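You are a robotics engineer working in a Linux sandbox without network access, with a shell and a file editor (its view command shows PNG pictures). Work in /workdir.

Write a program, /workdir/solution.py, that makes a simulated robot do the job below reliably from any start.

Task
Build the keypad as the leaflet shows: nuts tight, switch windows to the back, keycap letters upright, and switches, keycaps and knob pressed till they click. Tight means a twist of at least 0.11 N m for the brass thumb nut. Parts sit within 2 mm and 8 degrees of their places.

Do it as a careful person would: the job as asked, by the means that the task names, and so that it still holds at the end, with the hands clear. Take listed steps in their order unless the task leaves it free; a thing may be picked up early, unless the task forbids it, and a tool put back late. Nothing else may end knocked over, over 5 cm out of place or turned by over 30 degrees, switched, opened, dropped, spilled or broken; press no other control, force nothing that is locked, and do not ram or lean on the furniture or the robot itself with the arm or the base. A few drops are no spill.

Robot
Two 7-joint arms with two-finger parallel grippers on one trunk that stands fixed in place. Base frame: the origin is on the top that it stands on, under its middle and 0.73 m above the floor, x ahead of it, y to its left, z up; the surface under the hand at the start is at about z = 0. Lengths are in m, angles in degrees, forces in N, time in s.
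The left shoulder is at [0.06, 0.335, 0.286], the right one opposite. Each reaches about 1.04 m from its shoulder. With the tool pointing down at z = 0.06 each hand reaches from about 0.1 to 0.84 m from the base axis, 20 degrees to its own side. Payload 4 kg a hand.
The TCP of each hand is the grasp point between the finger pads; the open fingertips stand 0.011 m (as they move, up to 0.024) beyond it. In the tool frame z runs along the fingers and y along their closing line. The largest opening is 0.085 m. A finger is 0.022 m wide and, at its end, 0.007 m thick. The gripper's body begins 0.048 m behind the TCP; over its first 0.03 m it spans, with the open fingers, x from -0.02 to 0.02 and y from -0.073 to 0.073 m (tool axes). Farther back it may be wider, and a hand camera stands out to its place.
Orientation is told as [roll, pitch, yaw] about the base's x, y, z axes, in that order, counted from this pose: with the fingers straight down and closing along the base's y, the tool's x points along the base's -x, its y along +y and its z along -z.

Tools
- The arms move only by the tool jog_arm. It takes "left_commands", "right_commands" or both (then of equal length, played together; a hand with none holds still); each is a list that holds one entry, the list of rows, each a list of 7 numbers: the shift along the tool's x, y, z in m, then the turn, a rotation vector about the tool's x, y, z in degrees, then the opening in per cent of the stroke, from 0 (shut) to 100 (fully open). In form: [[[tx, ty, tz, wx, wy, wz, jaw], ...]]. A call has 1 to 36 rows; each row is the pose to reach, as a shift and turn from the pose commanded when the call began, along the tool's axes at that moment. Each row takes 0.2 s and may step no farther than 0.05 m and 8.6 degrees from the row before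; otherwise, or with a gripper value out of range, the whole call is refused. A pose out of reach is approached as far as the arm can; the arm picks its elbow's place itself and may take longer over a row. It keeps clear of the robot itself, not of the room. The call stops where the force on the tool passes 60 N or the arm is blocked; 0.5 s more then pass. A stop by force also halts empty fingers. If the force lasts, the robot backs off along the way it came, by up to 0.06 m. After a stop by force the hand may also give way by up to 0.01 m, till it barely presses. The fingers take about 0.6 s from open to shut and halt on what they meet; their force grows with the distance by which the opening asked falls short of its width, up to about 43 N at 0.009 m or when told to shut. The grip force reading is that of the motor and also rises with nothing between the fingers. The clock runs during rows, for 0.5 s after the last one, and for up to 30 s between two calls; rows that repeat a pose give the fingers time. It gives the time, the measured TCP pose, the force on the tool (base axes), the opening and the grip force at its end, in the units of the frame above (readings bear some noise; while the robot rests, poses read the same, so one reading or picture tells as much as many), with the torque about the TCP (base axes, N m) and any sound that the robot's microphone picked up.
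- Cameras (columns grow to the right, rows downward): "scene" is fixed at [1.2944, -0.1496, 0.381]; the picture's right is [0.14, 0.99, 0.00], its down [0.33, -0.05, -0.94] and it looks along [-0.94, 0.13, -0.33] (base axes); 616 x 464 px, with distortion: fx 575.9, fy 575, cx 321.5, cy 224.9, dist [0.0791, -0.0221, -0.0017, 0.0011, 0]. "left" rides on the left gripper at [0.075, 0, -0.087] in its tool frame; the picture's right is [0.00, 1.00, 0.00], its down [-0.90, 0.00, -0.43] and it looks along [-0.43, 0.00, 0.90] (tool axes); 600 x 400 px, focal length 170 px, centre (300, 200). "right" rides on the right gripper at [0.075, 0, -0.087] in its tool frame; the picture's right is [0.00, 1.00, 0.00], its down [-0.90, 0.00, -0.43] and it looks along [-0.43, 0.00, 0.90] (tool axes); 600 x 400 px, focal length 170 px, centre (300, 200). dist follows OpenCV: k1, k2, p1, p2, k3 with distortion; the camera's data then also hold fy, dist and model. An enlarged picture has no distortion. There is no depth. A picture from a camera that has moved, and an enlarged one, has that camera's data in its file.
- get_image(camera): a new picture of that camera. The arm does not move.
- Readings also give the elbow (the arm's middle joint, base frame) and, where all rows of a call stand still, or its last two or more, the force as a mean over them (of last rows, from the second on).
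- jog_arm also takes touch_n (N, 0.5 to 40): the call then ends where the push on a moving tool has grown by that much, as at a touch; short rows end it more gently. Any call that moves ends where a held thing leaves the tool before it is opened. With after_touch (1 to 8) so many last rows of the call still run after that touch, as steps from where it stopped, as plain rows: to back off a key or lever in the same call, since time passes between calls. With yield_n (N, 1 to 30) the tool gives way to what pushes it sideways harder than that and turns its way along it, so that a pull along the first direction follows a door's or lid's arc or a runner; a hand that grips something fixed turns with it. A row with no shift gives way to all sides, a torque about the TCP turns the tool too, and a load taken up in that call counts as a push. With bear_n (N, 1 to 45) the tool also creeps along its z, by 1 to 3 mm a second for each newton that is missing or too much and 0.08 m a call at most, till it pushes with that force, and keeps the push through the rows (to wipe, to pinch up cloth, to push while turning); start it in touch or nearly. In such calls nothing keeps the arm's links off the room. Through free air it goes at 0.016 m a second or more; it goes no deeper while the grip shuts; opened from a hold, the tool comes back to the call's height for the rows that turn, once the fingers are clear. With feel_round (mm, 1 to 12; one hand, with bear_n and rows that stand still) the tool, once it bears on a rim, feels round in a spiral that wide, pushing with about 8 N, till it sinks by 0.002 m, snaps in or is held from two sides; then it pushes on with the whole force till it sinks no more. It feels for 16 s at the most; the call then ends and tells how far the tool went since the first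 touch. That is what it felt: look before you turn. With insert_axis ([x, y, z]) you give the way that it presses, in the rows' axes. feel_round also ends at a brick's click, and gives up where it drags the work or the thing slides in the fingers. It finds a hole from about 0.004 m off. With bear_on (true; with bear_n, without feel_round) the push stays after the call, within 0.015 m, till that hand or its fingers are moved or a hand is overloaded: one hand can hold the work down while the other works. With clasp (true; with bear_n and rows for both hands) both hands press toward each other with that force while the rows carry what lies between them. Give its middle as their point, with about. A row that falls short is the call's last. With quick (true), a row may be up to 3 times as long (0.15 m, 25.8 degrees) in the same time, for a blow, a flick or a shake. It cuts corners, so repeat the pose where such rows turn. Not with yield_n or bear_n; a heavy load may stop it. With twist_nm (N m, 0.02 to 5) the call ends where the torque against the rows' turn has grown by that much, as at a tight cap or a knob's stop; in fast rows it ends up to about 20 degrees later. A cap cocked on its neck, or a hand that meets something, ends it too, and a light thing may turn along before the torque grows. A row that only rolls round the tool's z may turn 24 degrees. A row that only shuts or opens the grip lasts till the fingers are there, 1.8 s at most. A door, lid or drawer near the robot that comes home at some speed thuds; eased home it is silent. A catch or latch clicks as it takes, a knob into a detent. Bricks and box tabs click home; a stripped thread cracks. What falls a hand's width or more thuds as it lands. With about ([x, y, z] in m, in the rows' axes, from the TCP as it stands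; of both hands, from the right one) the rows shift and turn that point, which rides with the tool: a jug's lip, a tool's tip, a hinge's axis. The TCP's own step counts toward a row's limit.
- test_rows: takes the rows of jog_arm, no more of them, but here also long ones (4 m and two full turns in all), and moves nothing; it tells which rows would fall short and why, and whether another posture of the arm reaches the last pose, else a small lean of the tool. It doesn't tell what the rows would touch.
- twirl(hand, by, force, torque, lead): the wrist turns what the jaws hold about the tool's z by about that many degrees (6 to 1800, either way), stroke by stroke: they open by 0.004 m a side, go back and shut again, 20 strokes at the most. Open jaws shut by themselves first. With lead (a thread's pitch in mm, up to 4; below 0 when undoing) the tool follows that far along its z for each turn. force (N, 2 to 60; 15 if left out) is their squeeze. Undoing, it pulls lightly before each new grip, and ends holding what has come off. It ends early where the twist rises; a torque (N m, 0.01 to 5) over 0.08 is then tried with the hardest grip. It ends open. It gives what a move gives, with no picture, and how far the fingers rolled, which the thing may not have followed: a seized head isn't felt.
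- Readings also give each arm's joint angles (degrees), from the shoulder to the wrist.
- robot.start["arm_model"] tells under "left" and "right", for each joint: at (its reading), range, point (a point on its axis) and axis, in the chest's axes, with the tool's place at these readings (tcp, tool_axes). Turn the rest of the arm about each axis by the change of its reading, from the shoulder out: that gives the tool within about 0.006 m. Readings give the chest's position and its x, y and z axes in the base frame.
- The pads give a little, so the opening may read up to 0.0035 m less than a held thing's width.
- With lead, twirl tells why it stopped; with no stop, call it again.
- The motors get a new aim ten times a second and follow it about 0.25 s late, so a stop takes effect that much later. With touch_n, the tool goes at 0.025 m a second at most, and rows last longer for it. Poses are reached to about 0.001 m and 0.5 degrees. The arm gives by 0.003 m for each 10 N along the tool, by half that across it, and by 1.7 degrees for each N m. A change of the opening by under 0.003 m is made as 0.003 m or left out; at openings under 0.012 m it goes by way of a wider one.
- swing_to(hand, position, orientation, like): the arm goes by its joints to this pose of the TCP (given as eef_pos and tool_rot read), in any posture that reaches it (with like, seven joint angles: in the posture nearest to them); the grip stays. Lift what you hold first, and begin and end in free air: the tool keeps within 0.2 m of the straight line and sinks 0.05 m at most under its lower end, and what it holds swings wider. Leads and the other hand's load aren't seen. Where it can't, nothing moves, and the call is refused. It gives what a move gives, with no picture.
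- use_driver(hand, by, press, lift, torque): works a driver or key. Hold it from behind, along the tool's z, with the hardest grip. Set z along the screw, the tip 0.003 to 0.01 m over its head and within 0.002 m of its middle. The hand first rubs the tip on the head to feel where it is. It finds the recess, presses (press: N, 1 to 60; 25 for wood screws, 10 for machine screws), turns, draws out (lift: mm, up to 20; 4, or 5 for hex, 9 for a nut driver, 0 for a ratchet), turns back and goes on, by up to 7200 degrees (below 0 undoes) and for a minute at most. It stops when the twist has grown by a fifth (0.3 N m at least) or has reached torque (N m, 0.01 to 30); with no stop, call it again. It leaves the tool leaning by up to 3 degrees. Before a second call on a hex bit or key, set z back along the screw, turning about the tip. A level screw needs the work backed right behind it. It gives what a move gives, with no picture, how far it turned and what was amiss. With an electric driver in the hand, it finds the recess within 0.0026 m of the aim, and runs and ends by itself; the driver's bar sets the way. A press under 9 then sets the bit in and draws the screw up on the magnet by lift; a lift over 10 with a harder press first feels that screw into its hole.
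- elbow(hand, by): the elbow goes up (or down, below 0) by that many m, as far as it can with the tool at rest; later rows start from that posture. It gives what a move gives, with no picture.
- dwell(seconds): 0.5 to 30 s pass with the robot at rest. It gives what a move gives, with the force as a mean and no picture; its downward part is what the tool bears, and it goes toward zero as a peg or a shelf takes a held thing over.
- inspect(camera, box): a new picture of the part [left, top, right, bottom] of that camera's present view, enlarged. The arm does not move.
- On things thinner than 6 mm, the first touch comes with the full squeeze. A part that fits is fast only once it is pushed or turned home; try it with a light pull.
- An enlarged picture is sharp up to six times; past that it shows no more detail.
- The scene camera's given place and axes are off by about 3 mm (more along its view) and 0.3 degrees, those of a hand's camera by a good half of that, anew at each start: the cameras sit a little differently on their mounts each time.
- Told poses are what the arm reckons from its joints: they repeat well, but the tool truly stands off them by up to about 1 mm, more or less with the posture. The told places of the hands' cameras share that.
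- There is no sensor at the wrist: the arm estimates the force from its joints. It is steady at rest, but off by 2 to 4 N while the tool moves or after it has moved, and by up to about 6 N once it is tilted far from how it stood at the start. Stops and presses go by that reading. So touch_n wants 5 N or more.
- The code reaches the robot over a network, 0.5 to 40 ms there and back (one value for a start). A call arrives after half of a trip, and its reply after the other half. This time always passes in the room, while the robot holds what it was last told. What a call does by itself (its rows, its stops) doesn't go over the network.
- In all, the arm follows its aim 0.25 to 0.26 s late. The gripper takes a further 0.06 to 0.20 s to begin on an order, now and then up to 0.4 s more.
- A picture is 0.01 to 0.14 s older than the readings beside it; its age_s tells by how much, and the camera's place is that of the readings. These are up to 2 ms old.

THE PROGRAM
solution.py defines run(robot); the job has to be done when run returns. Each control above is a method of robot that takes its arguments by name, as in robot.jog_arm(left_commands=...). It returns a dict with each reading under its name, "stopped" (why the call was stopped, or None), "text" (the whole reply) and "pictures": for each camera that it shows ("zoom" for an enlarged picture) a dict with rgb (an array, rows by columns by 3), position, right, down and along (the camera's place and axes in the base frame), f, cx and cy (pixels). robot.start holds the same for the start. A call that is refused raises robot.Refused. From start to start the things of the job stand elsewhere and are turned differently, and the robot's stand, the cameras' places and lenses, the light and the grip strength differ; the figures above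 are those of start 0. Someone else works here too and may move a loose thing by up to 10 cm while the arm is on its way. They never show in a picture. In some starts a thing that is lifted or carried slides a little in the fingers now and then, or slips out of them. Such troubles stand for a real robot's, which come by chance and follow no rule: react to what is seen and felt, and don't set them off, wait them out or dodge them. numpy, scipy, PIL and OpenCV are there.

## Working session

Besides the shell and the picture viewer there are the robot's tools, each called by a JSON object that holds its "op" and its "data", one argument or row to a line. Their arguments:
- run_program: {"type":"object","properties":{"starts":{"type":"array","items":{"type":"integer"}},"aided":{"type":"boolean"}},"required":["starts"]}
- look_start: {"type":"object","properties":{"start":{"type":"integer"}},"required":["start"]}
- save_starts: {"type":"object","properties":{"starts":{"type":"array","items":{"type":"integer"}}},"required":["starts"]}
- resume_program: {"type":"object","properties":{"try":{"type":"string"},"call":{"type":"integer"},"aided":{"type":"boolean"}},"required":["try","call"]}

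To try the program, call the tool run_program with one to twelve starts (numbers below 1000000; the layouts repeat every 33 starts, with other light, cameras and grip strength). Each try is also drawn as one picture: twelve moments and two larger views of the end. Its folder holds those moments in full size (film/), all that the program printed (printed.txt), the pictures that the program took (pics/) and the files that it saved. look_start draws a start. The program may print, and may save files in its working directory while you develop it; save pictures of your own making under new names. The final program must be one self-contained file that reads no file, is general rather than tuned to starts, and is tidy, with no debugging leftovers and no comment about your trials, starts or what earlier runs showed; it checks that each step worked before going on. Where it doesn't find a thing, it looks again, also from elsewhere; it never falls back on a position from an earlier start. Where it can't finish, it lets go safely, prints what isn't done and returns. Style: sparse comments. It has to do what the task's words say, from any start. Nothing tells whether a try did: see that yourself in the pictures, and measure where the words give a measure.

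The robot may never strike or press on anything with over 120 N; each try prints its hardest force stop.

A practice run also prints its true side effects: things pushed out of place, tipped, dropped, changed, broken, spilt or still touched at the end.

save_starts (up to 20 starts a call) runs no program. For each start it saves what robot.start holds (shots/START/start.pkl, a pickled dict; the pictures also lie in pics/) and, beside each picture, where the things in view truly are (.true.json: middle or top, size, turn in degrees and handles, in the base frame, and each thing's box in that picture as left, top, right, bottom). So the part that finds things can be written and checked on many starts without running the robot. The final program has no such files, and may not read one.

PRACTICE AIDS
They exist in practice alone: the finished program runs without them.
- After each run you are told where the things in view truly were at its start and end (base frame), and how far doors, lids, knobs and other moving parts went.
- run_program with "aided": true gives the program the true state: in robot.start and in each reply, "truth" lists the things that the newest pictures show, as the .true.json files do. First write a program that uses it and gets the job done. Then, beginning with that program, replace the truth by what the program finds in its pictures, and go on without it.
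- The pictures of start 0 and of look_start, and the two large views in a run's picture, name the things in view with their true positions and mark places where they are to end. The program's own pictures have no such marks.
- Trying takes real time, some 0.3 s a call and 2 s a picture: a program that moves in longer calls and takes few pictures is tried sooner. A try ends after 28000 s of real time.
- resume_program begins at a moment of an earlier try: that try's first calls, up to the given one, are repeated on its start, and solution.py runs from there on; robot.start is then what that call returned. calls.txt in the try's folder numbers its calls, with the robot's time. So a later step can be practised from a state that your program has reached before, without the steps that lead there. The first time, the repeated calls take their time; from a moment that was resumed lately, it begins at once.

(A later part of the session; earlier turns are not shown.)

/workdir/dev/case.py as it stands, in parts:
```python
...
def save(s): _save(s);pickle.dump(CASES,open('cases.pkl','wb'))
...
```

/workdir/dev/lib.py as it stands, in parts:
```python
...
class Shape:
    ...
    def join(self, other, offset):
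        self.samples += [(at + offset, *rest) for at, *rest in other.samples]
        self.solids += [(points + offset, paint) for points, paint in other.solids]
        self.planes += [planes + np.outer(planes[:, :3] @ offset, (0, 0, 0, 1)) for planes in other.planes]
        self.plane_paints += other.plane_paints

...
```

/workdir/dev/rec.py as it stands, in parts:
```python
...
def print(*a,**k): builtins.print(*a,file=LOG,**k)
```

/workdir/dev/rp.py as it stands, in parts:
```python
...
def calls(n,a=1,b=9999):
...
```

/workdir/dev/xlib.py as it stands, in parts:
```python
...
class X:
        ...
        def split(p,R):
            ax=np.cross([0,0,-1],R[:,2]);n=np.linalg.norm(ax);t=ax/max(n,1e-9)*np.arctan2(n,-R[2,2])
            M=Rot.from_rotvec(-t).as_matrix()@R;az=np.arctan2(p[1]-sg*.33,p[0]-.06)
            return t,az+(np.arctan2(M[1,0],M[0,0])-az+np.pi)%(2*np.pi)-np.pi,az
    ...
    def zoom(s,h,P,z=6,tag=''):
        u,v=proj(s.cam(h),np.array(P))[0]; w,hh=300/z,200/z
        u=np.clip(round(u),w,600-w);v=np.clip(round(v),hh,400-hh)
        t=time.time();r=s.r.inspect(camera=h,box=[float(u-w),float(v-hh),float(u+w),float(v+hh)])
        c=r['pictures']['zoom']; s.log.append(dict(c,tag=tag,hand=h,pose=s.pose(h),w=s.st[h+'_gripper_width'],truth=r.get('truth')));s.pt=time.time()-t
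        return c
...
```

{"op": "run_program", "data": {
  "starts": [226,227,228,229,230,231,232,233,234,235]
}}

```text
start 226: the program ran to its end; ended at 1088 s after 749 calls; force stops 0; side effects: none; picture: runs/042_start226/film.png
truly, at the start (base frame, m): keypad base middle [0.375, 0.135, 0.016], turned -108.0 degrees; keypad circuit board middle [0.276, 0.345, 0.019], turned 10.0 degrees; switch plate middle [0.472, 0.338, 0.019], turned -63.0 degrees; brass thumb nut middle [0.243, 0.156, 0.006], turned -92.0 degrees; brass thumb nut middle [0.242, 0.026, 0.006], turned -149.0 degrees; yellow key switch middle [0.47, 0.016, 0.009], turned -178.0 degrees; red key switch middle [0.202, -0.05, 0.008], turned 2.0 degrees; green key switch middle [0.386, -0.199, 0.009], turned 130.0 degrees; blue key switch middle [0.384, -0.098, 0.009], turned 70.0 degrees; purple key switch middle [0.206, -0.126, 0.009], turned 171.0 degrees; yellow keycap middle [0.1, 0.075, 0.005], turned -120.0 degrees; red keycap middle [0.192, -0.014, 0.005], turned -136.0 degrees; green keycap middle [0.112, -0.048, 0.005], turned 40.0 degrees; blue keycap middle [0.295, -0.248, 0.019], turned -93.0 degrees; purple keycap middle [0.241, -0.187, 0.011], turned 143.0 degrees; volume knob middle [0.195, 0.111, 0.008], turned -74.0 degrees
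truly, at the end (base frame, m): keypad base middle [0.37, 0.143, 0.016], turned -118.0 degrees; keypad circuit board middle [0.37, 0.143, 0.024], turned -118.0 degrees; switch plate middle [0.37, 0.143, 0.018], turned -118.0 degrees; brass thumb nut middle [0.414, 0.208, 0.027], turned -163.0 degrees; brass thumb nut middle [0.34, 0.07, 0.027], turned 166.0 degrees; yellow key switch middle [0.361, 0.146, 0.022], turned -118.0 degrees; red key switch middle [0.378, 0.137, 0.022], turned -118.0 degrees; green key switch middle [0.37, 0.162, 0.022], turned -118.0 degrees; blue key switch middle [0.352, 0.129, 0.022], turned -118.0 degrees; yellow keycap middle [0.361, 0.146, 0.033], turned -118.0 degrees; red keycap middle [0.378, 0.137, 0.033], turned -118.0 degrees; green keycap middle [0.37, 0.162, 0.033], turned -118.0 degrees; blue keycap middle [0.352, 0.129, 0.033], turned -118.0 degrees; purple keycap middle [0.337, 0.101, 0.033], turned -118.0 degrees; volume knob middle [0.392, 0.184, 0.031], turned -166.0 degrees; board rest middle [0.428, 0.331, 0.008], turned -63.0 degrees
The keypad is built.

start 227: the program ran to its end; ended at 1332 s after 929 calls; force stops 0; side effects: none; picture: runs/042_start227/film.png
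truly, at the start (base frame, m): keypad base middle [0.596, 0.008, 0.016], turned -97.0 degrees; keypad circuit board middle [0.761, 0.248, 0.02], turned -89.0 degrees; switch plate middle [0.792, 0.031, 0.019], turned 167.0 degrees; brass thumb nut middle [0.792, -0.102, 0.006], turned 87.0 degrees; brass thumb nut middle [0.601, 0.169, 0.006], turned 33.0 degrees; yellow key switch middle [0.216, 0.062, 0.009], turned -164.0 degrees; red key switch middle [0.44, 0.122, 0.009], turned 150.0 degrees; green key switch middle [0.58, 0.181, 0.008], turned -175.0 degrees; blue key switch middle [0.501, 0.061, 0.008], turned 34.0 degrees; purple key switch middle [0.519, -0.059, 0.009], turned -96.0 degrees; yellow keycap middle [0.333, 0.24, 0.005], turned -164.0 degrees; red keycap middle [0.526, 0.064, 0.005], turned -48.0 degrees; green keycap middle [0.344, -0.115, 0.005], turned 142.0 degrees; blue keycap middle [0.239, -0.186, 0.005], turned -80.0 degrees; purple keycap middle [0.381, -0.03, 0.019], turned -41.0 degrees; keypad leaflet middle [0.495, -0.265, 0.133], turned 175.0 degrees
truly, at the end (base frame, m): keypad base middle [0.596, 0.023, 0.016], turned -104.0 degrees; keypad circuit board middle [0.597, 0.023, 0.024], turned -104.0 degrees; switch plate middle [0.597, 0.023, 0.018], turned -104.0 degrees; brass thumb nut middle [0.585, -0.055, 0.027], turned 75.0 degrees; brass thumb nut middle [0.623, 0.097, 0.027], turned -4.0 degrees; yellow key switch middle [0.587, 0.023, 0.022], turned -104.0 degrees; red key switch middle [0.605, 0.019, 0.022], turned -104.0 degrees; green key switch middle [0.592, 0.042, 0.022], turned -104.0 degrees; blue key switch middle [0.582, 0.005, 0.022], turned -104.0 degrees; purple key switch middle [0.574, -0.026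, 0.022], turned -104.0 degrees; yellow keycap middle [0.587, 0.023, 0.033], turned -104.0 degrees; red keycap middle [0.605, 0.019, 0.033], turned -104.0 degrees; green keycap middle [0.592, 0.042, 0.033], turned -104.0 degrees; blue keycap middle [0.582, 0.005, 0.033], turned -104.0 degrees; purple keycap middle [0.574, -0.026, 0.033], turned -104.0 degrees; volume knob middle [0.608, 0.067, 0.031], turned 14.0 degrees
the right arm did not get through
the blue switch is not where it should be
The keypad is built.

start 228: the program ran to its end; ended at 955 s after 701 calls; force stops 0; side effects: none; picture: runs/042_start228/film.png
truly, at the start (base frame, m): keypad base middle [0.428, 0.152, 0.016], turned -8.0 degrees; keypad circuit board middle [0.714, 0.15, 0.01], turned 96.0 degrees; switch plate middle [0.788, -0.099, 0.019], turned -179.0 degrees; brass thumb nut middle [0.618, 0.148, 0.006], turned -142.0 degrees; brass thumb nut middle [0.544, -0.008, 0.006], turned -99.0 degrees; yellow key switch middle [0.571, -0.119, 0.009], turned -166.0 degrees; red key switch middle [0.076, -0.051, 0.009], turned -69.0 degrees; green key switch middle [0.363, -0.128, 0.009], turned 36.0 degrees; blue key switch middle [0.159, 0.112, 0.009], turned -25.0 degrees; purple key switch middle [0.604, 0.029, 0.009], turned 68.0 degrees; yellow keycap middle [0.218, -0.019, 0.019], turned -44.0 degrees; red keycap middle [0.239, -0.116, 0.005], turned -172.0 degrees; green keycap middle [0.196, 0.013, 0.019], turned -168.0 degrees; blue keycap middle [0.1, 0.067, 0.005], turned 44.0 degrees; purple keycap middle [0.416, -0.105, 0.005], turned 22.0 degrees; volume knob middle [0.621, -0.116, 0.008], turned -167.0 degrees
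truly, at the end (base frame, m): keypad base middle [0.435, 0.15, 0.016], turned -12.0 degrees; keypad circuit board middle [0.435, 0.149, 0.024], turned -12.0 degrees; switch plate middle [0.435, 0.149, 0.018], turned -12.0 degrees; brass thumb nut middle [0.513, 0.141, 0.027], turned -178.0 degrees; brass thumb nut middle [0.36, 0.174, 0.027], turned -74.0 degrees; yellow key switch middle [0.435, 0.14, 0.022], turned -12.0 degrees; red key switch middle [0.439, 0.158, 0.022], turned -12.0 degrees; green key switch middle [0.416, 0.144, 0.022], turned -12.0 degrees; purple key switch middle [0.485, 0.129, 0.022], turned -12.0 degrees; yellow keycap middle [0.435, 0.14, 0.033], turned -12.0 degrees; red keycap middle [0.439, 0.158, 0.033], turned -12.0 degrees; green keycap middle [0.416, 0.144, 0.033], turned -12.0 degrees; blue keycap middle [0.453, 0.136, 0.033], turned -12.0 degrees; purple keycap middle [0.485, 0.129, 0.033], turned -12.0 degrees; volume knob middle [0.39, 0.159, 0.031], turned -101.0 degrees; black parts block middle [0.255, -0.023, 0.007], turned -173.0 degrees
The keypad is built.

start 229: the program ran to its end; ended at 946 s after 668 calls; force stops 0; side effects: none; picture: runs/042_start229/film.png
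truly, at the start (base frame, m): keypad base middle [0.357, -0.041, 0.016], turned -170.0 degrees; keypad circuit board middle [0.172, 0.272, 0.01], turned 72.0 degrees; switch plate middle [0.392, 0.159, 0.019], turned -94.0 degrees; brass thumb nut middle [0.487, 0.298, 0.006], turned -175.0 degrees; brass thumb nut middle [0.214, -0.048, 0.006], turned -96.0 degrees; yellow key switch middle [0.163, -0.217, 0.009], turned 161.0 degrees; red key switch middle [0.414, -0.422, 0.009], turned -49.0 degrees; green key switch middle [0.287, -0.477, 0.009], turned -108.0 degrees; blue key switch middle [0.145, -0.03, 0.009], turned 50.0 degrees; purple key switch middle [0.375, 0.029, 0.009], turned -77.0 degrees; yellow keycap middle [0.435, -0.178, 0.005], turned 103.0 degrees; red keycap middle [0.413, -0.302, 0.005], turned -47.0 degrees; green keycap middle [0.395, -0.121, 0.005], turned -89.0 degrees; blue keycap middle [0.215, -0.267, 0.005], turned -97.0 degrees; purple keycap middle [0.447, -0.113, 0.005], turned 168.0 degrees; volume knob middle [0.293, 0.315, 0.008], turned -105.0 degrees
truly, at the end (base frame, m): keypad base middle [0.356, -0.033, 0.016], turned -173.0 degrees; keypad circuit board middle [0.356, -0.032, 0.024], turned -173.0 degrees; switch plate middle [0.356, -0.032, 0.018], turned -173.0 degrees; brass thumb nut middle [0.434, -0.031, 0.027], turned 153.0 degrees; brass thumb nut middle [0.279, -0.05, 0.027], turned -97.0 degrees; yellow key switch middle [0.353, -0.023, 0.022], turned -173.0 degrees; red key switch middle [0.355, -0.042, 0.022], turned -173.0 degrees; green key switch middle [0.371, -0.021, 0.022], turned -173.0 degrees; purple key switch middle [0.302, -0.03, 0.022], turned -173.0 degrees; yellow keycap middle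 [0.353, -0.023, 0.033], turned -173.0 degrees; red keycap middle [0.355, -0.042, 0.033], turned -173.0 degrees; green keycap middle [0.371, -0.021, 0.033], turned -173.0 degrees; blue keycap middle [0.334, -0.026, 0.033], turned -173.0 degrees; purple keycap middle [0.302, -0.03, 0.033], turned -173.0 degrees; volume knob middle [0.401, -0.027, 0.031], turned -68.0 degrees; keypad leaflet middle [0.599, -0.022, 0.133], turned -93.0 degrees
the green switch is not where it should be
The keypad is built.

start 230: the program ran to its end; ended at 1265 s after 880 calls; force stops 0; side effects: none; picture: runs/042_start230/film.png
truly, at the start (base frame, m): keypad base middle [0.209, 0.087, 0.016], turned 120.0 degrees; keypad circuit board middle [0.154, 0.406, 0.01], turned -90.0 degrees; switch plate middle [0.371, 0.266, 0.019], turned -80.0 degrees; brass thumb nut middle [0.182, 0.216, 0.006], turned 26.0 degrees; brass thumb nut middle [0.061, 0.075, 0.006], turned 114.0 degrees; yellow key switch middle [0.105, -0.05, 0.009], turned 172.0 degrees; green key switch middle [0.289, -0.44, 0.009], turned -124.0 degrees; blue key switch middle [0.393, -0.098, 0.009], turned 131.0 degrees; purple key switch middle [0.334, -0.133, 0.009], turned 101.0 degrees; yellow keycap middle [0.068, -0.041, 0.005], turned 102.0 degrees; red keycap middle [0.346, -0.093, 0.005], turned -47.0 degrees; green keycap middle [0.412, -0.264, 0.005], turned 174.0 degrees; blue keycap middle [0.188, -0.033, 0.005], turned -18.0 degrees; purple keycap middle [0.121, -0.199, 0.005], turned 72.0 degrees; volume knob middle [0.335, -0.042, 0.008], turned -8.0 degrees; keypad leaflet middle [0.55, 0.008, 0.133], turned -91.0 degrees
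truly, at the end (base frame, m): keypad base middle [0.306, 0.062, 0.016], turned 173.0 degrees; keypad circuit board middle [0.306, 0.062, 0.024], turned 173.0 degrees; switch plate middle [0.306, 0.062, 0.018], turned 173.0 degrees; brass thumb nut middle [0.382, 0.044, 0.027], turned -34.0 degrees; brass thumb nut middle [0.228, 0.063, 0.027], turned 58.0 degrees; blue key switch middle [0.286, 0.074, 0.022], turned 173.0 degrees; purple key switch middle [0.255, 0.078, 0.022], turned 173.0 degrees; yellow keycap middle [0.305, 0.071, 0.033], turned 173.0 degrees; red keycap middle [0.303, 0.053, 0.033], turned 173.0 degrees; green keycap middle [0.324, 0.069, 0.033], turned 173.0 degrees; blue keycap middle [0.286, 0.074, 0.033], turned 173.0 degrees; purple keycap middle [0.255, 0.078, 0.033], turned 173.0 degrees; volume knob middle [0.352, 0.056, 0.031], turned -5.0 degrees; keypad leaflet middle [0.55, 0.008, 0.133], turned -91.0 degrees; board rest middle [0.327, 0.271, 0.008], turned -80.0 degrees; black parts block middle [0.255, -0.25, 0.007], turned -90.0 degrees
the yellow switch is not where it should be
The keypad is built.

start 231: the program ran to its end; ended at 1241 s after 888 calls; force stops 0; side effects: none; picture: runs/042_start231/film.png
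truly, at the start (base frame, m): keypad base middle [0.442, -0.014, 0.016], turned -15.0 degrees; keypad circuit board middle [0.089, -0.128, 0.018], turned 26.0 degrees; switch plate middle [0.204, 0.035, 0.019], turned 11.0 degrees; brass thumb nut middle [0.184, -0.185, 0.006], turned -55.0 degrees; brass thumb nut middle [0.354, -0.111, 0.006], turned -85.0 degrees; yellow key switch middle [0.489, 0.158, 0.009], turned 150.0 degrees; red key switch middle [0.661, -0.059, 0.009], turned 17.0 degrees; green key switch middle [0.541, 0.06, 0.009], turned -88.0 degrees; blue key switch middle [0.801, -0.064, 0.008], turned -170.0 degrees; purple key switch middle [0.403, 0.07, 0.009], turned 30.0 degrees; yellow keycap middle [0.69, 0.191, 0.005], turned -148.0 degrees; red keycap middle [0.78, -0.132, 0.005], turned -103.0 degrees; green keycap middle [0.605, 0.105, 0.005], turned 150.0 degrees; blue keycap middle [0.595, -0.187, 0.005], turned -89.0 degrees; purple keycap middle [0.513, -0.174, 0.005], turned -171.0 degrees; volume knob middle [0.414, -0.116, 0.008], turned -126.0 degrees
truly, at the end (base frame, m): keypad base middle [0.491, -0.037, 0.016], turned -30.0 degrees; keypad circuit board middle [0.491, -0.038, 0.024], turned -30.0 degrees; switch plate middle [0.491, -0.037, 0.018], turned -30.0 degrees; brass thumb nut middle [0.562, -0.069, 0.027], turned -59.0 degrees; brass thumb nut middle [0.427, 0.008, 0.027], turned -97.0 degrees; yellow key switch middle [0.488, -0.047, 0.022], turned -30.0 degrees; red key switch middle [0.497, -0.03, 0.022], turned -30.0 degrees; green key switch middle [0.471, -0.037, 0.022], turned -29.0 degrees; purple key switch middle [0.532, -0.072, 0.022], turned -30.0 degrees; yellow keycap middle [0.488, -0.047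, 0.033], turned -30.0 degrees; red keycap middle [0.497, -0.03, 0.033], turned -29.0 degrees; green keycap middle [0.471, -0.037, 0.033], turned -29.0 degrees; blue keycap middle [0.505, -0.056, 0.033], turned -30.0 degrees; purple keycap middle [0.532, -0.072, 0.033], turned -29.0 degrees; volume knob middle [0.451, -0.015, 0.031], turned -129.0 degrees; keypad leaflet middle [0.54, 0.321, 0.133], turned 0.0 degrees
the blue switch is not where it should be
The keypad is built.

start 232: the program ran to its end; ended at 1092 s after 752 calls; force stops 0; side effects: none; picture: runs/042_start232/film.png
truly, at the start (base frame, m): keypad base middle [0.563, 0.108, 0.016], turned -167.0 degrees; keypad circuit board middle [0.697, 0.148, 0.01], turned 91.0 degrees; switch plate middle [0.785, -0.068, 0.019], turned 177.0 degrees; brass thumb nut middle [0.467, -0.006, 0.006], turned 124.0 degrees; brass thumb nut middle [0.523, 0.011, 0.006], turned -163.0 degrees; yellow key switch middle [0.428, -0.13, 0.009], turned -167.0 degrees; red key switch middle [0.441, 0.14, 0.009], turned 131.0 degrees; green key switch middle [0.543, -0.035, 0.009], turned 38.0 degrees; blue key switch middle [0.211, 0.082, 0.009], turned 108.0 degrees; purple key switch middle [0.613, 0.03, 0.009], turned -116.0 degrees; yellow keycap middle [0.497, -0.09, 0.005], turned -25.0 degrees; red keycap middle [0.285, -0.243, 0.005], turned -61.0 degrees; green keycap middle [0.556, -0.073, 0.005], turned 115.0 degrees; blue keycap middle [0.445, -0.027, 0.005], turned 114.0 degrees; purple keycap middle [0.389, 0.155, 0.005], turned -94.0 degrees; volume knob middle [0.589, -0.013, 0.008], turned 20.0 degrees
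truly, at the end (base frame, m): keypad base middle [0.576, 0.117, 0.016], turned 179.0 degrees; keypad circuit board middle [0.576, 0.117, 0.024], turned 179.0 degrees; switch plate middle [0.576, 0.117, 0.018], turned 179.0 degrees; brass thumb nut middle [0.498, 0.11, 0.027], turned 104.0 degrees; brass thumb nut middle [0.654, 0.108, 0.027], turned 171.0 degrees; yellow key switch middle [0.574, 0.127, 0.022], turned 179.0 degrees; red key switch middle [0.574, 0.108, 0.022], turned 179.0 degrees; green key switch middle [0.593, 0.127, 0.022], turned 179.0 degrees; blue key switch middle [0.555, 0.127, 0.022], turned 179.0 degrees; yellow keycap middle [0.574, 0.127, 0.033], turned 179.0 degrees; red keycap middle [0.574, 0.108, 0.033], turned 179.0 degrees; green keycap middle [0.593, 0.127, 0.033], turned 180.0 degrees; blue keycap middle [0.555, 0.127, 0.033], turned 179.0 degrees; purple keycap middle [0.523, 0.128, 0.033], turned 179.0 degrees; volume knob middle [0.622, 0.116, 0.031], turned 60.0 degrees; board rest middle [0.801, -0.027, 0.008], turned 177.0 degrees
the green switch is not where it should be
the blue keycap is not where it should be
The keypad is built.

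start 233: the program ran to its end; ended at 1185 s after 823 calls; force stops 0; side effects: none; picture: runs/042_start233/film.png
truly, at the start (base frame, m): keypad base middle [0.617, -0.121, 0.016], turned 164.0 degrees; keypad circuit board middle [0.639, -0.017, 0.01], turned -176.0 degrees; switch plate middle [0.828, -0.14, 0.019], turned 178.0 degrees; brass thumb nut middle [0.841, 0.073, 0.006], turned -5.0 degrees; brass thumb nut middle [0.623, 0.087, 0.006], turned 3.0 degrees; yellow key switch middle [0.376, -0.156, 0.009], turned -8.0 degrees; red key switch middle [0.239, 0.116, 0.009], turned 20.0 degrees; green key switch middle [0.523, 0.126, 0.009], turned -41.0 degrees; blue key switch middle [0.5, 0.013, 0.009], turned 118.0 degrees; purple key switch middle [0.483, -0.111, 0.009], turned 65.0 degrees; yellow keycap middle [0.617, 0.158, 0.005], turned -2.0 degrees; red keycap middle [0.397, -0.114, 0.005], turned 58.0 degrees; green keycap middle [0.465, 0.078, 0.005], turned 141.0 degrees; blue keycap middle [0.281, -0.089, 0.005], turned -118.0 degrees; purple keycap middle [0.295, 0.158, 0.005], turned 91.0 degrees; volume knob middle [0.566, 0.125, 0.008], turned 64.0 degrees
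truly, at the end (base frame, m): keypad base middle [0.446, 0.186, 0.016], turned -148.0 degrees; keypad circuit board middle [0.446, 0.186, 0.024], turned -148.0 degrees; switch plate middle [0.446, 0.186, 0.018], turned -148.0 degrees; brass thumb nut middle [0.385, 0.138, 0.027], turned -97.0 degrees; brass thumb nut middle [0.517, 0.22, 0.027], turned -13.0 degrees; yellow key switch middle [0.44, 0.193, 0.022], turned -148.0 degrees; red key switch middle [0.45, 0.177, 0.022], turned -148.0 degrees; green key switch middle [0.456, 0.203, 0.022], turned -148.0 degrees; blue key switch middle [0.424, 0.183, 0.022], turned -148.0 degrees; purple key switch middle [0.396, 0.166, 0.022], turned -148.0 degrees; yellow keycap middle [0.44, 0.193, 0.033], turned -148.0 degrees; red keycap middle [0.45, 0.177, 0.033], turned -148.0 degrees; green keycap middle [0.456, 0.203, 0.033], turned -148.0 degrees; blue keycap middle [0.424, 0.183, 0.033], turned -148.0 degrees; purple keycap middle [0.396, 0.166, 0.033], turned -148.0 degrees; volume knob middle [0.485, 0.21, 0.031], turned 81.0 degrees
the red keycap does not go in
The keypad is built.

start 234: the program ran to its end; ended at 1465 s after 973 calls; force stops 0; side effects: none; picture: runs/042_start234/film.png
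truly, at the start (base frame, m): keypad base middle [0.098, 0.133, 0.016], turned -105.0 degrees; keypad circuit board middle [0.252, 0.178, 0.022], turned -69.0 degrees; switch plate middle [0.361, 0.245, 0.019], turned -73.0 degrees; brass thumb nut middle [0.312, 0.411, 0.006], turned -110.0 degrees; brass thumb nut middle [0.343, 0.113, 0.006], turned -43.0 degrees; yellow key switch middle [0.418, -0.384, 0.009], turned 125.0 degrees; red key switch middle [0.397, -0.275, 0.009], turned -41.0 degrees; green key switch middle [0.371, -0.042, 0.009], turned 2.0 degrees; blue key switch middle [0.246, -0.401, 0.009], turned 92.0 degrees; purple key switch middle [0.461, 0.063, 0.009], turned -169.0 degrees; yellow keycap middle [0.161, -0.077, 0.005], turned -175.0 degrees; red keycap middle [0.365, -0.081, 0.005], turned 161.0 degrees; green keycap middle [0.182, -0.188, 0.005], turned -50.0 degrees; blue keycap middle [0.383, 0.088, 0.005], turned -53.0 degrees; purple keycap middle [0.316, -0.057, 0.005], turned -71.0 degrees; volume knob middle [0.109, 0.268, 0.008], turned 82.0 degrees
truly, at the end (base frame, m): keypad base middle [0.257, 0.033, 0.016], turned 175.0 degrees; keypad circuit board middle [0.257, 0.033, 0.024], turned 176.0 degrees; switch plate middle [0.257, 0.033, 0.018], turned 175.0 degrees; brass thumb nut middle [0.178, 0.031, 0.027], turned -134.0 degrees; brass thumb nut middle [0.334, 0.019, 0.027], turned -69.0 degrees; yellow key switch middle [0.256, 0.043, 0.022], turned 175.0 degrees; red key switch middle [0.254, 0.024, 0.022], turned 175.0 degrees; green key switch middle [0.275, 0.041, 0.022], turned 175.0 degrees; purple key switch middle [0.205, 0.047, 0.022], turned 175.0 degrees; yellow keycap middle [0.256, 0.043, 0.033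], turned 175.0 degrees; red keycap middle [0.254, 0.024, 0.033], turned 175.0 degrees; green keycap middle [0.275, 0.041, 0.033], turned 176.0 degrees; blue keycap middle [0.237, 0.044, 0.033], turned 175.0 degrees; purple keycap middle [0.205, 0.047, 0.033], turned 175.0 degrees; volume knob middle [0.303, 0.03, 0.031], turned 97.0 degrees; board rest middle [0.317, 0.245, 0.008], turned -73.0 degrees
the blue switch is not where it should be
the blue switch is not where it should be
the yellow keycap is not where it should be
The keypad is built.

start 235: the program ran to its end; ended at 1369 s after 918 calls; force stops 0; side effects: none; picture: runs/042_start235/film.png
truly, at the start (base frame, m): keypad base middle [0.213, -0.01, 0.016], turned -115.0 degrees; keypad circuit board middle [0.354, -0.053, 0.01], turned -83.0 degrees; switch plate middle [0.292, 0.264, 0.019], turned -107.0 degrees; brass thumb nut middle [0.093, 0.104, 0.006], turned -137.0 degrees; yellow key switch middle [0.113, 0.028, 0.007], turned -86.0 degrees; red key switch middle [0.207, -0.388, 0.007], turned 4.0 degrees; green key switch middle [0.422, -0.022, 0.009], turned 170.0 degrees; blue key switch middle [0.301, 0.083, 0.009], turned 179.0 degrees; purple key switch middle [0.319, -0.273, 0.009], turned -168.0 degrees; yellow keycap middle [0.133, -0.272, 0.005], turned 163.0 degrees; red keycap middle [0.153, -0.231, 0.005], turned 131.0 degrees; green keycap middle [0.297, -0.402, 0.005], turned -62.0 degrees; blue keycap middle [0.286, -0.289, 0.019], turned 75.0 degrees; purple keycap middle [0.118, -0.175, 0.005], turned -110.0 degrees; volume knob middle [0.436, 0.243, 0.008], turned 39.0 degrees; keypad leaflet middle [0.567, -0.033, 0.133], turned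 -90.0 degrees
truly, at the end (base frame, m): keypad base middle [0.377, 0.153, 0.016], turned -87.0 degrees; keypad circuit board middle [0.377, 0.152, 0.024], turned -87.0 degrees; switch plate middle [0.377, 0.153, 0.018], turned -87.0 degrees; brass thumb nut middle [0.381, 0.231, 0.027], turned 125.0 degrees; brass thumb nut middle [0.389, 0.075, 0.027], turned 153.0 degrees; yellow key switch middle [0.368, 0.15, 0.022], turned -87.0 degrees; green key switch middle [0.367, 0.169, 0.022], turned -87.0 degrees; blue key switch middle [0.369, 0.131, 0.022], turned -87.0 degrees; purple key switch middle [0.37, 0.099, 0.022], turned -87.0 degrees; yellow keycap middle [0.368, 0.15, 0.033], turned -87.0 degrees; red keycap middle [0.387, 0.151, 0.033], turned -87.0 degrees; green keycap middle [0.367, 0.169, 0.033], turned -87.0 degrees; blue keycap middle [0.369, 0.131, 0.033], turned -87.0 degrees; purple keycap middle [0.37, 0.099, 0.033], turned -87.0 degrees; volume knob middle [0.375, 0.198, 0.031], turned 29.0 degrees; board rest middle [0.256, 0.289, 0.008], turned -107.0 degrees
the yellow keycap is not where it should be
The keypad is built.
```

View /workdir/runs/042_start233/film.png

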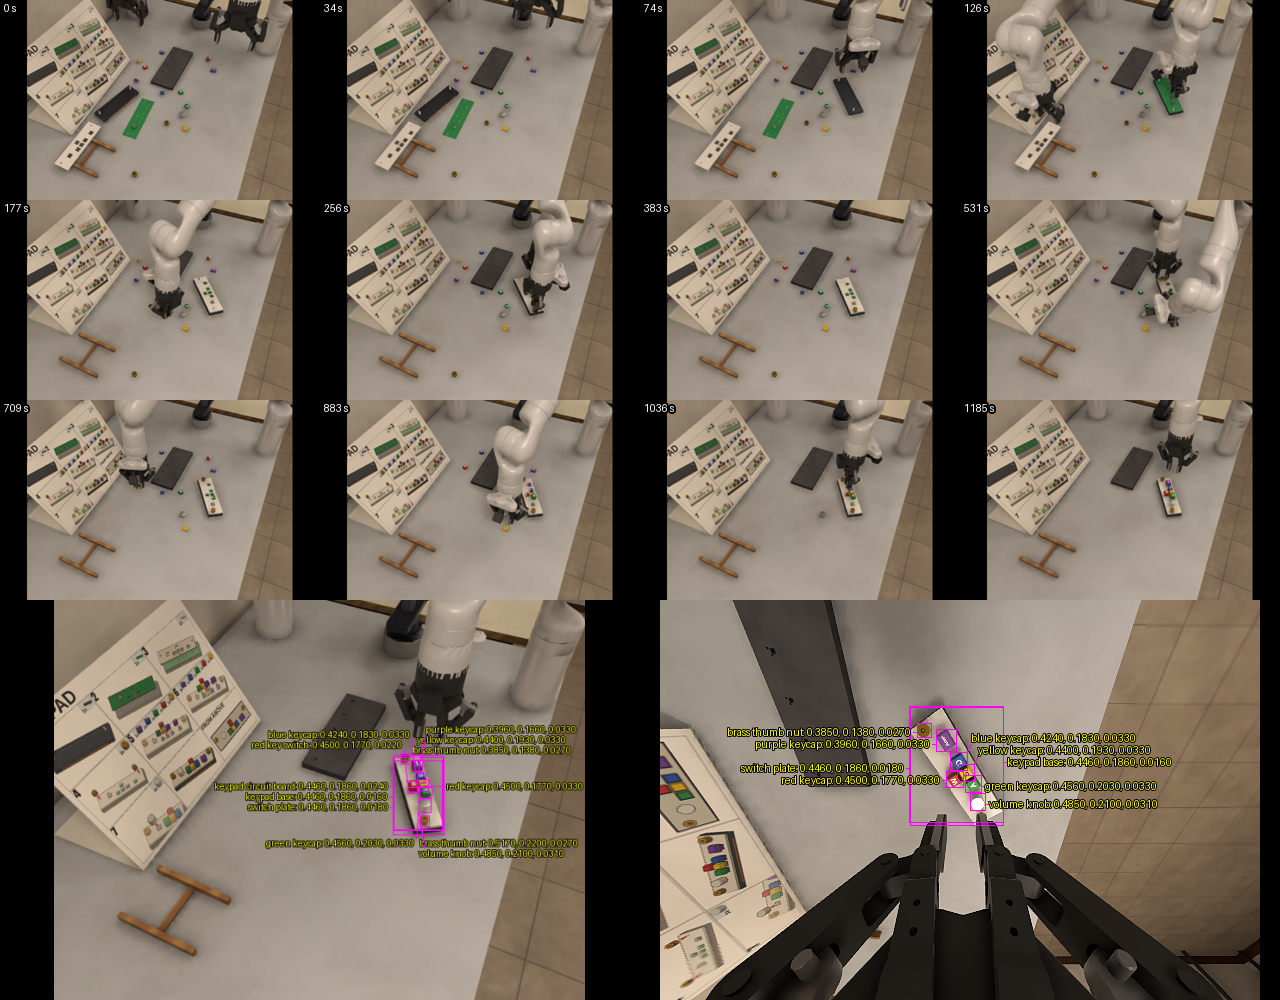

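```bash
cd /workdir/runs; ls 042_start227; ls 042_start227/pics | tail -5; ls 042_start227/film; head -5 042_start227/calls.txt | cut -c1-300; cat 042_start227/printed.txt
```

```text
calls.txt
film
film.png
pics
printed.txt
solution.py
986_zoom.png
987_zoom.json
987_zoom.png
988_zoom.json
988_zoom.png
00_0s.png
01_44s.png
02_96s.png
03_145s.png
04_214s.png
05_304s.png
06_481s.png
07_658s.png
08_814s.png
09_955s.png
10_1184s.png
11_1332s.png
1 2.4 s jog_arm
2 3.5 s jog_arm
3 6.1 s swing_to
4 7.0 s jog_arm
5 9.3 s swing_to
the right arm did not get through
the blue switch is not where it should be
The keypad is built.
```

```bash
cd /workdir/runs; python3 - <<'E'
import glob,os,re
from PIL import Image, ImageDraw
W=Image.new('RGB',(5*400,2*400))
for i,s in enumerate(range(226,236)):
    fs=sorted(glob.glob(f'042_start{s}/pics/*zoom.png'),key=lambda f:int(os.path.basename(f).split('_')[0]))
    print(s,len(fs),[ (os.path.basename(f),Image.open(f).size) for f in fs[-9:]])
    im=Image.open(fs[-7]).convert('RGB'); im.thumbnail((400,400))
    ImageDraw.Draw(im).text((5,5),str(s),fill=(255,0,0))
    W.paste(im,((i%5)*400,(i//5)*400))
W.save('/tmp/ends42.png')
E
cat 042_start227/calls.txt | awk '{$1="";$2="";$3="";print}' | sort | uniq -c | sort -rn | head; grep -n "did not get through" -B12 -A6 /workdir/solution.py | head -90
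```

```text
226 237 [('796_zoom.png', (600, 400)), ('797_zoom.png', (600, 400)), ('798_zoom.png', (600, 400)), ('799_zoom.png', (600, 400)), ('800_zoom.png', (600, 400)), ('801_zoom.png', (600, 400)), ('802_zoom.png', (600, 400)), ('803_zoom.png', (600, 400)), ('804_zoom.png', (600, 400))]
227 271 [('980_zoom.png', (600, 400)), ('981_zoom.png', (600, 400)), ('982_zoom.png', (600, 400)), ('983_zoom.png', (600, 400)), ('984_zoom.png', (600, 400)), ('985_zoom.png', (600, 400)), ('986_zoom.png', (600, 400)), ('987_zoom.png', (600, 400)), ('988_zoom.png', (600, 400))]
228 226 [('743_zoom.png', (600, 400)), ('744_zoom.png', (600, 400)), ('745_zoom.png', (600, 400)), ('746_zoom.png', (600, 400)), ('747_zoom.png', (600, 400)), ('748_zoom.png', (600, 400)), ('749_zoom.png', (600, 400)), ('750_zoom.png', (600, 400)), ('751_zoom.png', (600, 400))]
229 213 [('711_zoom.png', (600, 400)), ('712_zoom.png', (600, 400)), ('713_zoom.png', (600, 400)), ('714_zoom.png', (600, 400)), ('715_zoom.png', (600, 400)), ('716_zoom.png', (600, 400)), ('717_zoom.png', (600, 400)), ('718_zoom.png', (600, 400)), ('719_zoom.png', (600, 400))]
230 283 [('928_zoom.png', (600, 400)), ('929_zoom.png', (600, 400)), ('930_zoom.png', (600, 400)), ('931_zoom.png', (600, 400)), ('932_zoom.png', (600, 400)), ('933_zoom.png', (600, 400)), ('934_zoom.png', (600, 400)), ('935_zoom.png', (600, 400)), ('936_zoom.png', (600, 400))]
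231 269 [('938_zoom.png', (600, 400)), ('939_zoom.png', (600, 400)), ('940_zoom.png', (600, 400)), ('941_zoom.png', (600, 400)), ('942_zoom.png', (600, 400)), ('943_zoom.png', (600, 400)), ('944_zoom.png', (600, 400)), ('945_zoom.png', (600, 400)), ('946_zoom.png', (600, 400))]
232 234 [('799_zoom.png', (600, 400)), ('800_zoom.png', (600, 400)), ('801_zoom.png', (600, 400)), ('802_zoom.png', (600, 400)), ('803_zoom.png', (600, 400)), ('804_zoom.png', (600, 400)), ('805_zoom.png', (600, 400)), ('806_zoom.png', (600, 400)), ('807_zoom.png', (600, 400))]
233 265 [('873_zoom.png', (600, 400)), ('874_zoom.png', (600, 400)), ('875_zoom.png', (600, 400)), ('876_zoom.png', (600, 400)), ('877_zoom.png', (600, 400)), ('878_zoom.png', (600, 400)), ('879_zoom.png', (600, 400)), ('880_zoom.png', (600, 400)), ('881_zoom.png', (600, 400))]
234 306 [('1023_zoom.png', (600, 400)), ('1024_zoom.png', (600, 400)), ('1025_zoom.png', (600, 400)), ('1026_zoom.png', (600, 400)), ('1027_zoom.png', (600, 400)), ('1028_zoom.png', (600, 400)), ('1029_zoom.png', (600, 400)), ('1030_zoom.png', (600, 400)), ('1031_zoom.png', (600, 400))]
235 284 [('965_zoom.png', (600, 400)), ('966_zoom.png', (600, 400)), ('967_zoom.png', (600, 400)), ('968_zoom.png', (600, 400)), ('969_zoom.png', (600, 400)), ('970_zoom.png', (600, 400)), ('971_zoom.png', (600, 400)), ('972_zoom.png', (600, 400)), ('973_zoom.png', (600, 400))]
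    520    jog_arm
    271    inspect
    133    swing_to
      3    twirl
1069-        angles = Rotation.from_matrix((T @ DOWN)[:3, :3]).as_euler("xyz", degrees=True)
1070-        try:
1071-            reply = self.call("swing_to", hand=self.name, position=T[:3, 3].tolist(), orientation=angles.tolist(),
1072-                              like=joints.tolist())
1073-            self.aim = self.tool if reply["stopped"] else T
1074-        except self.robot.Refused:
1075-            way = self.frames(np.linspace(self.joints, joints, int(np.abs(joints - self.joints).max() / 20) + 2))[7]
1076-            for waypoint in [*way[1:-1], T]:
1077-                reply = self.move(waypoint)
1078-                if reply["stopped"]:
1079-                    break
1080-        if reply["stopped"] or apart(self.tool, T)[0] > 0.01:
1081:            raise Trouble(f"the {self.name} arm did not get through")
1082-
1083-    def picture(self, zoom=1, centre=(300, 200)):
1084-        if not self.settled:
1085-            self.jog([self.aim])
1086-            self.settled = True
1087-        half = np.array([300, 200]) / zoom
```

View /tmp/ends42.png

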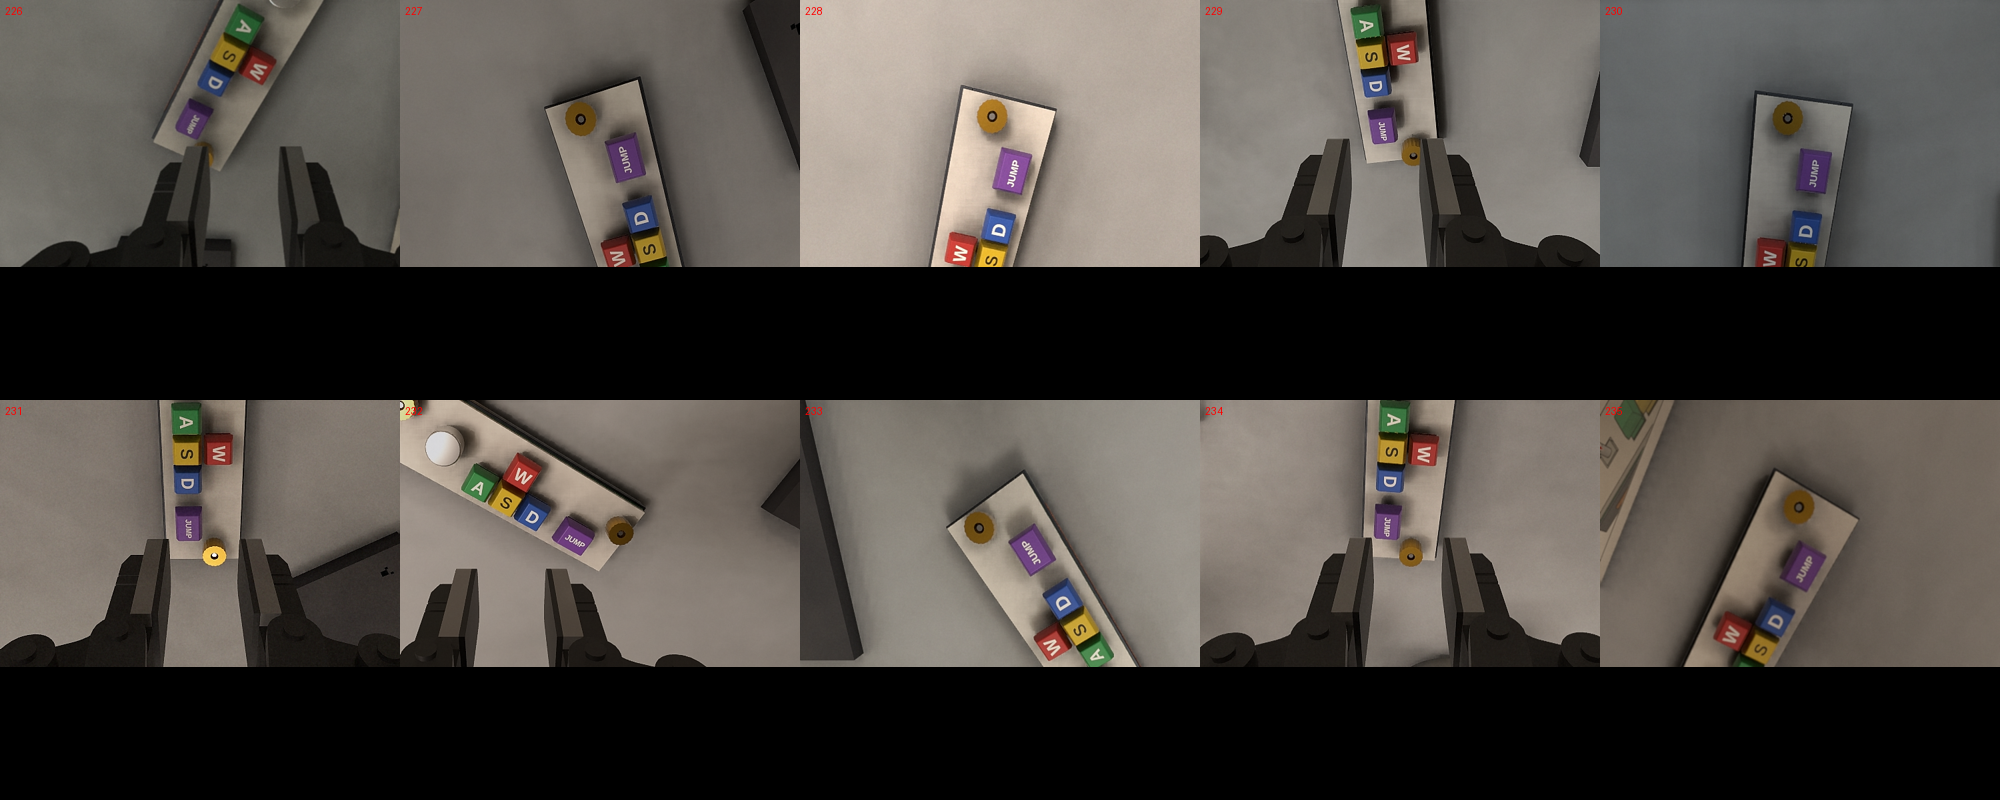

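```bash
cd /workdir/runs; python3 - <<'E'
L=[l.split() for l in open('042_start227/calls.txt')]
prev=0
out=[]
for l in L:
    n,t,name=int(l[0]),float(l[1]),l[3]
    out.append((n,name,round(t-prev,1),' '.join(l[4:]))); prev=t
print(' '.join(f"{n}{name[0]}{d}" for n,name,d,r in out[:420]))
print([o for o in out if o[3]][:10])
E
ls 042_start227/pics | head -20; cat 042_start227/pics/988_zoom.json
```

```text
1j2.4 2j1.1 3s2.6 4j0.9 5s2.3 6j0.9 7j0.7 8i0.0 9i0.1 10i0.1 11i0.1 12j1.3 13j0.8 14i0.0 15i0.1 16i0.0 17j1.4 18j0.7 19i0.1 20i0.1 21i0.0 22j0.8 23i0.0 24i0.1 25i0.1 26i0.0 27j1.4 28j0.7 29i0.0 30i0.1 31i0.1 32j1.4 33j0.7 34i0.0 35i0.1 36i0.1 37s1.8 38j0.9 39s1.6 40j1.0 41j0.7 42i0.0 43i0.1 44i0.1 45j2.0 46j0.7 47i0.0 48i0.1 49i0.1 50j0.7 51i0.1 52i0.1 53i0.0 54j1.9 55j0.7 56i0.0 57i0.1 58i0.1 59s9.9 60j0.7 61i0.0 62i0.1 63i0.0 64s5.4 65j0.7 66i0.0 67i0.1 68i0.0 69j2.7 70s1.5 71j0.7 72i0.0 73i0.1 74i0.0 75j2.8 76j1.1 77j1.7 78j0.8 79i0.0 80i0.1 81i0.0 82s2.5 83j1.2 84j0.8 85i0.0 86i0.0 87j1.6 88j0.7 89i0.0 90i0.1 91j1.2 92j0.8 93i0.0 94i0.0 95i0.1 96j3.0 97j0.7 98j1.3 99j1.9 100j0.8 101i0.0 102i0.0 103s1.5 104j0.7 105i0.0 106i0.1 107i0.0 108j3.4 109s4.7 110j0.7 111i0.0 112i0.1 113i0.0 114j2.8 115j1.3 116j1.9 117j0.7 118i0.0 119i0.1 120i0.0 121s4.0 122s6.1 123j1.2 124j0.7 125i0.0 126i0.1 127j1.5 128j0.7 129i0.1 130i0.0 131j1.4 132j0.7 133i0.0 134i0.1 135i0.0 136j3.0 137j0.7 138j1.5 139j2.0 140j0.7 141i0.0 142i0.1 143s3.7 144s3.7 145j0.7 146i0.0 147s3.1 148s2.8 149j0.7 150i0.0 151s4.1 152j0.7 153i0.1 154j4.0 155s1.8 156j0.7 157i0.0 158j2.6 159j1.2 160j1.7 161j0.7 162i0.0 163s1.3 164j0.7 165i0.0 166i0.1 167j1.0 168j0.7 169i0.0 170j3.0 171j0.7 172j1.4 173j2.1 174j0.7 175i0.0 176i0.1 177j3.9 178s3.0 179s3.9 180j2.4 181j1.1 182s5.2 183j0.8 184i0.0 185i0.0 186j1.7 187j2.5 188j11.0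 189j0.7 190i0.0 191i0.1 192j0.8 193j11.1 194j1.4 195i0.1 196i0.0 197j0.9 198j10.2 199j0.7 200i0.1 201i0.0 202j0.9 203j10.2 204j0.7 205i0.0 206i0.1 207j0.8 208j10.2 209j0.8 210i0.0 211i0.0 212j0.9 213j10.2 214j0.7 215i0.1 216i0.0 217j0.9 218j10.0 219j0.7 220i0.0 221i0.1 222j0.8 223t8.7 224j2.7 225j0.7 226i0.0 227i0.1 228j0.8 229t12.1 230j0.9 231j0.7 232i0.0 233i0.1 234j0.7 235j1.1 236j0.8 237i0.0 238i0.0 239s4.1 240j1.7 241s3.4 242j0.7 243i0.0 244j1.9 245s3.7 246j0.7 247i0.0 248j2.8 249j1.3 250j1.8 251j0.7 252i0.0 253s4.1 254j0.7 255i0.0 256j3.0 257j1.1 258j1.9 259s2.3 260j0.7 261i0.0 262j1.4 263s0.9 264j0.7 265i0.1 266j2.5 267j1.2 268j1.7 269j0.7 270i0.0 271s2.3 272j0.7 273i0.0 274i0.1 275j0.9 276j0.8 277i0.0 278j2.9 279j0.8 280j1.8 281j1.9 282j0.8 283i0.0 284i0.0 285j2.8 286s3.2 287j2.4 288j1.1 289s2.3 290j0.7 291i0.1 292i0.0 293j1.5 294j2.5 295j10.7 296j0.7 297i0.0 298i0.1 299j0.8 300j10.2 301j0.8 302i0.0 303i0.1 304j0.7 305j10.7 306j0.7 307i0.1 308i0.0 309j0.8 310j10.6 311j0.7 312i0.1 313i0.0 314j0.8 315j10.4 316j0.8 317i0.0 318i0.0 319j0.9 320j10.4 321j0.7 322i0.0 323i0.1 324j0.8 325j10.4 326j0.7 327i0.1 328i0.0 329j0.8 330t15.7 331j2.6 332j0.7 333i0.0 334i0.0 335j0.8 336j1.3 337j0.7 338i0.0 339i0.1 340s2.7 341s2.2 342j1.7 343j1.2 344s2.7 345s3.4 346s3.5 347j0.8 348i0.0 349j2.8 350j1.1 351j1.7 352j0.8 353i0.0 354s3.4 355s2.9 356j0.7 357i0.0 358j3.0 359j1.1 360j1.9 361s1.9 362s1.7 363j0.8 364i0.0 365j1.3 366s4.6 367j0.8 368i0.0 369j2.6 370j1.3 371j1.7 372j0.7 373i0.1 374s4.9 375j0.7 376i0.0 377i0.1 378j1.0 379j0.7 380i0.0 381j3.0 382j0.9 383j1.0 384j0.9 385j1.5 386j1.3 387j1.9 388s3.3 389j0.7 390i0.0 391j1.9 392s3.0 393j0.7 394i0.1 395j2.5 396j1.2 397j1.7 398j0.7 399i0.1 400s5.5 401j0.7 402i0.1 403i0.0 404j1.0 405j0.8 406i0.0 407j3.0 408j0.9 409j0.9 410j0.9 411j0.9 412j1.0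 413j0.9 414j0.9 415j1.1 416j2.2 417j1.9 418s1.4 419j0.7 420i0.0
[]
000_left.json
000_left.png
000_right.json
000_right.png
000_scene.json
000_scene.png
009_zoom.json
009_zoom.png
010_zoom.json
010_zoom.png
011_zoom.json
011_zoom.png
013_zoom.json
013_zoom.png
016_zoom.json
016_zoom.png
017_zoom.json
017_zoom.png
018_zoom.json
018_zoom.png
{"position": [0.5606, -0.0434, 0.2619], "right": [-0.8671, 0.4981, 0.0025], "down": [0.4496, 0.7806, 0.4344], "along": [0.2144, 0.3777, -0.9008], "f": 1018.6, "cx": 252.0, "cy": 170.0, "age_s": 0.04}
```

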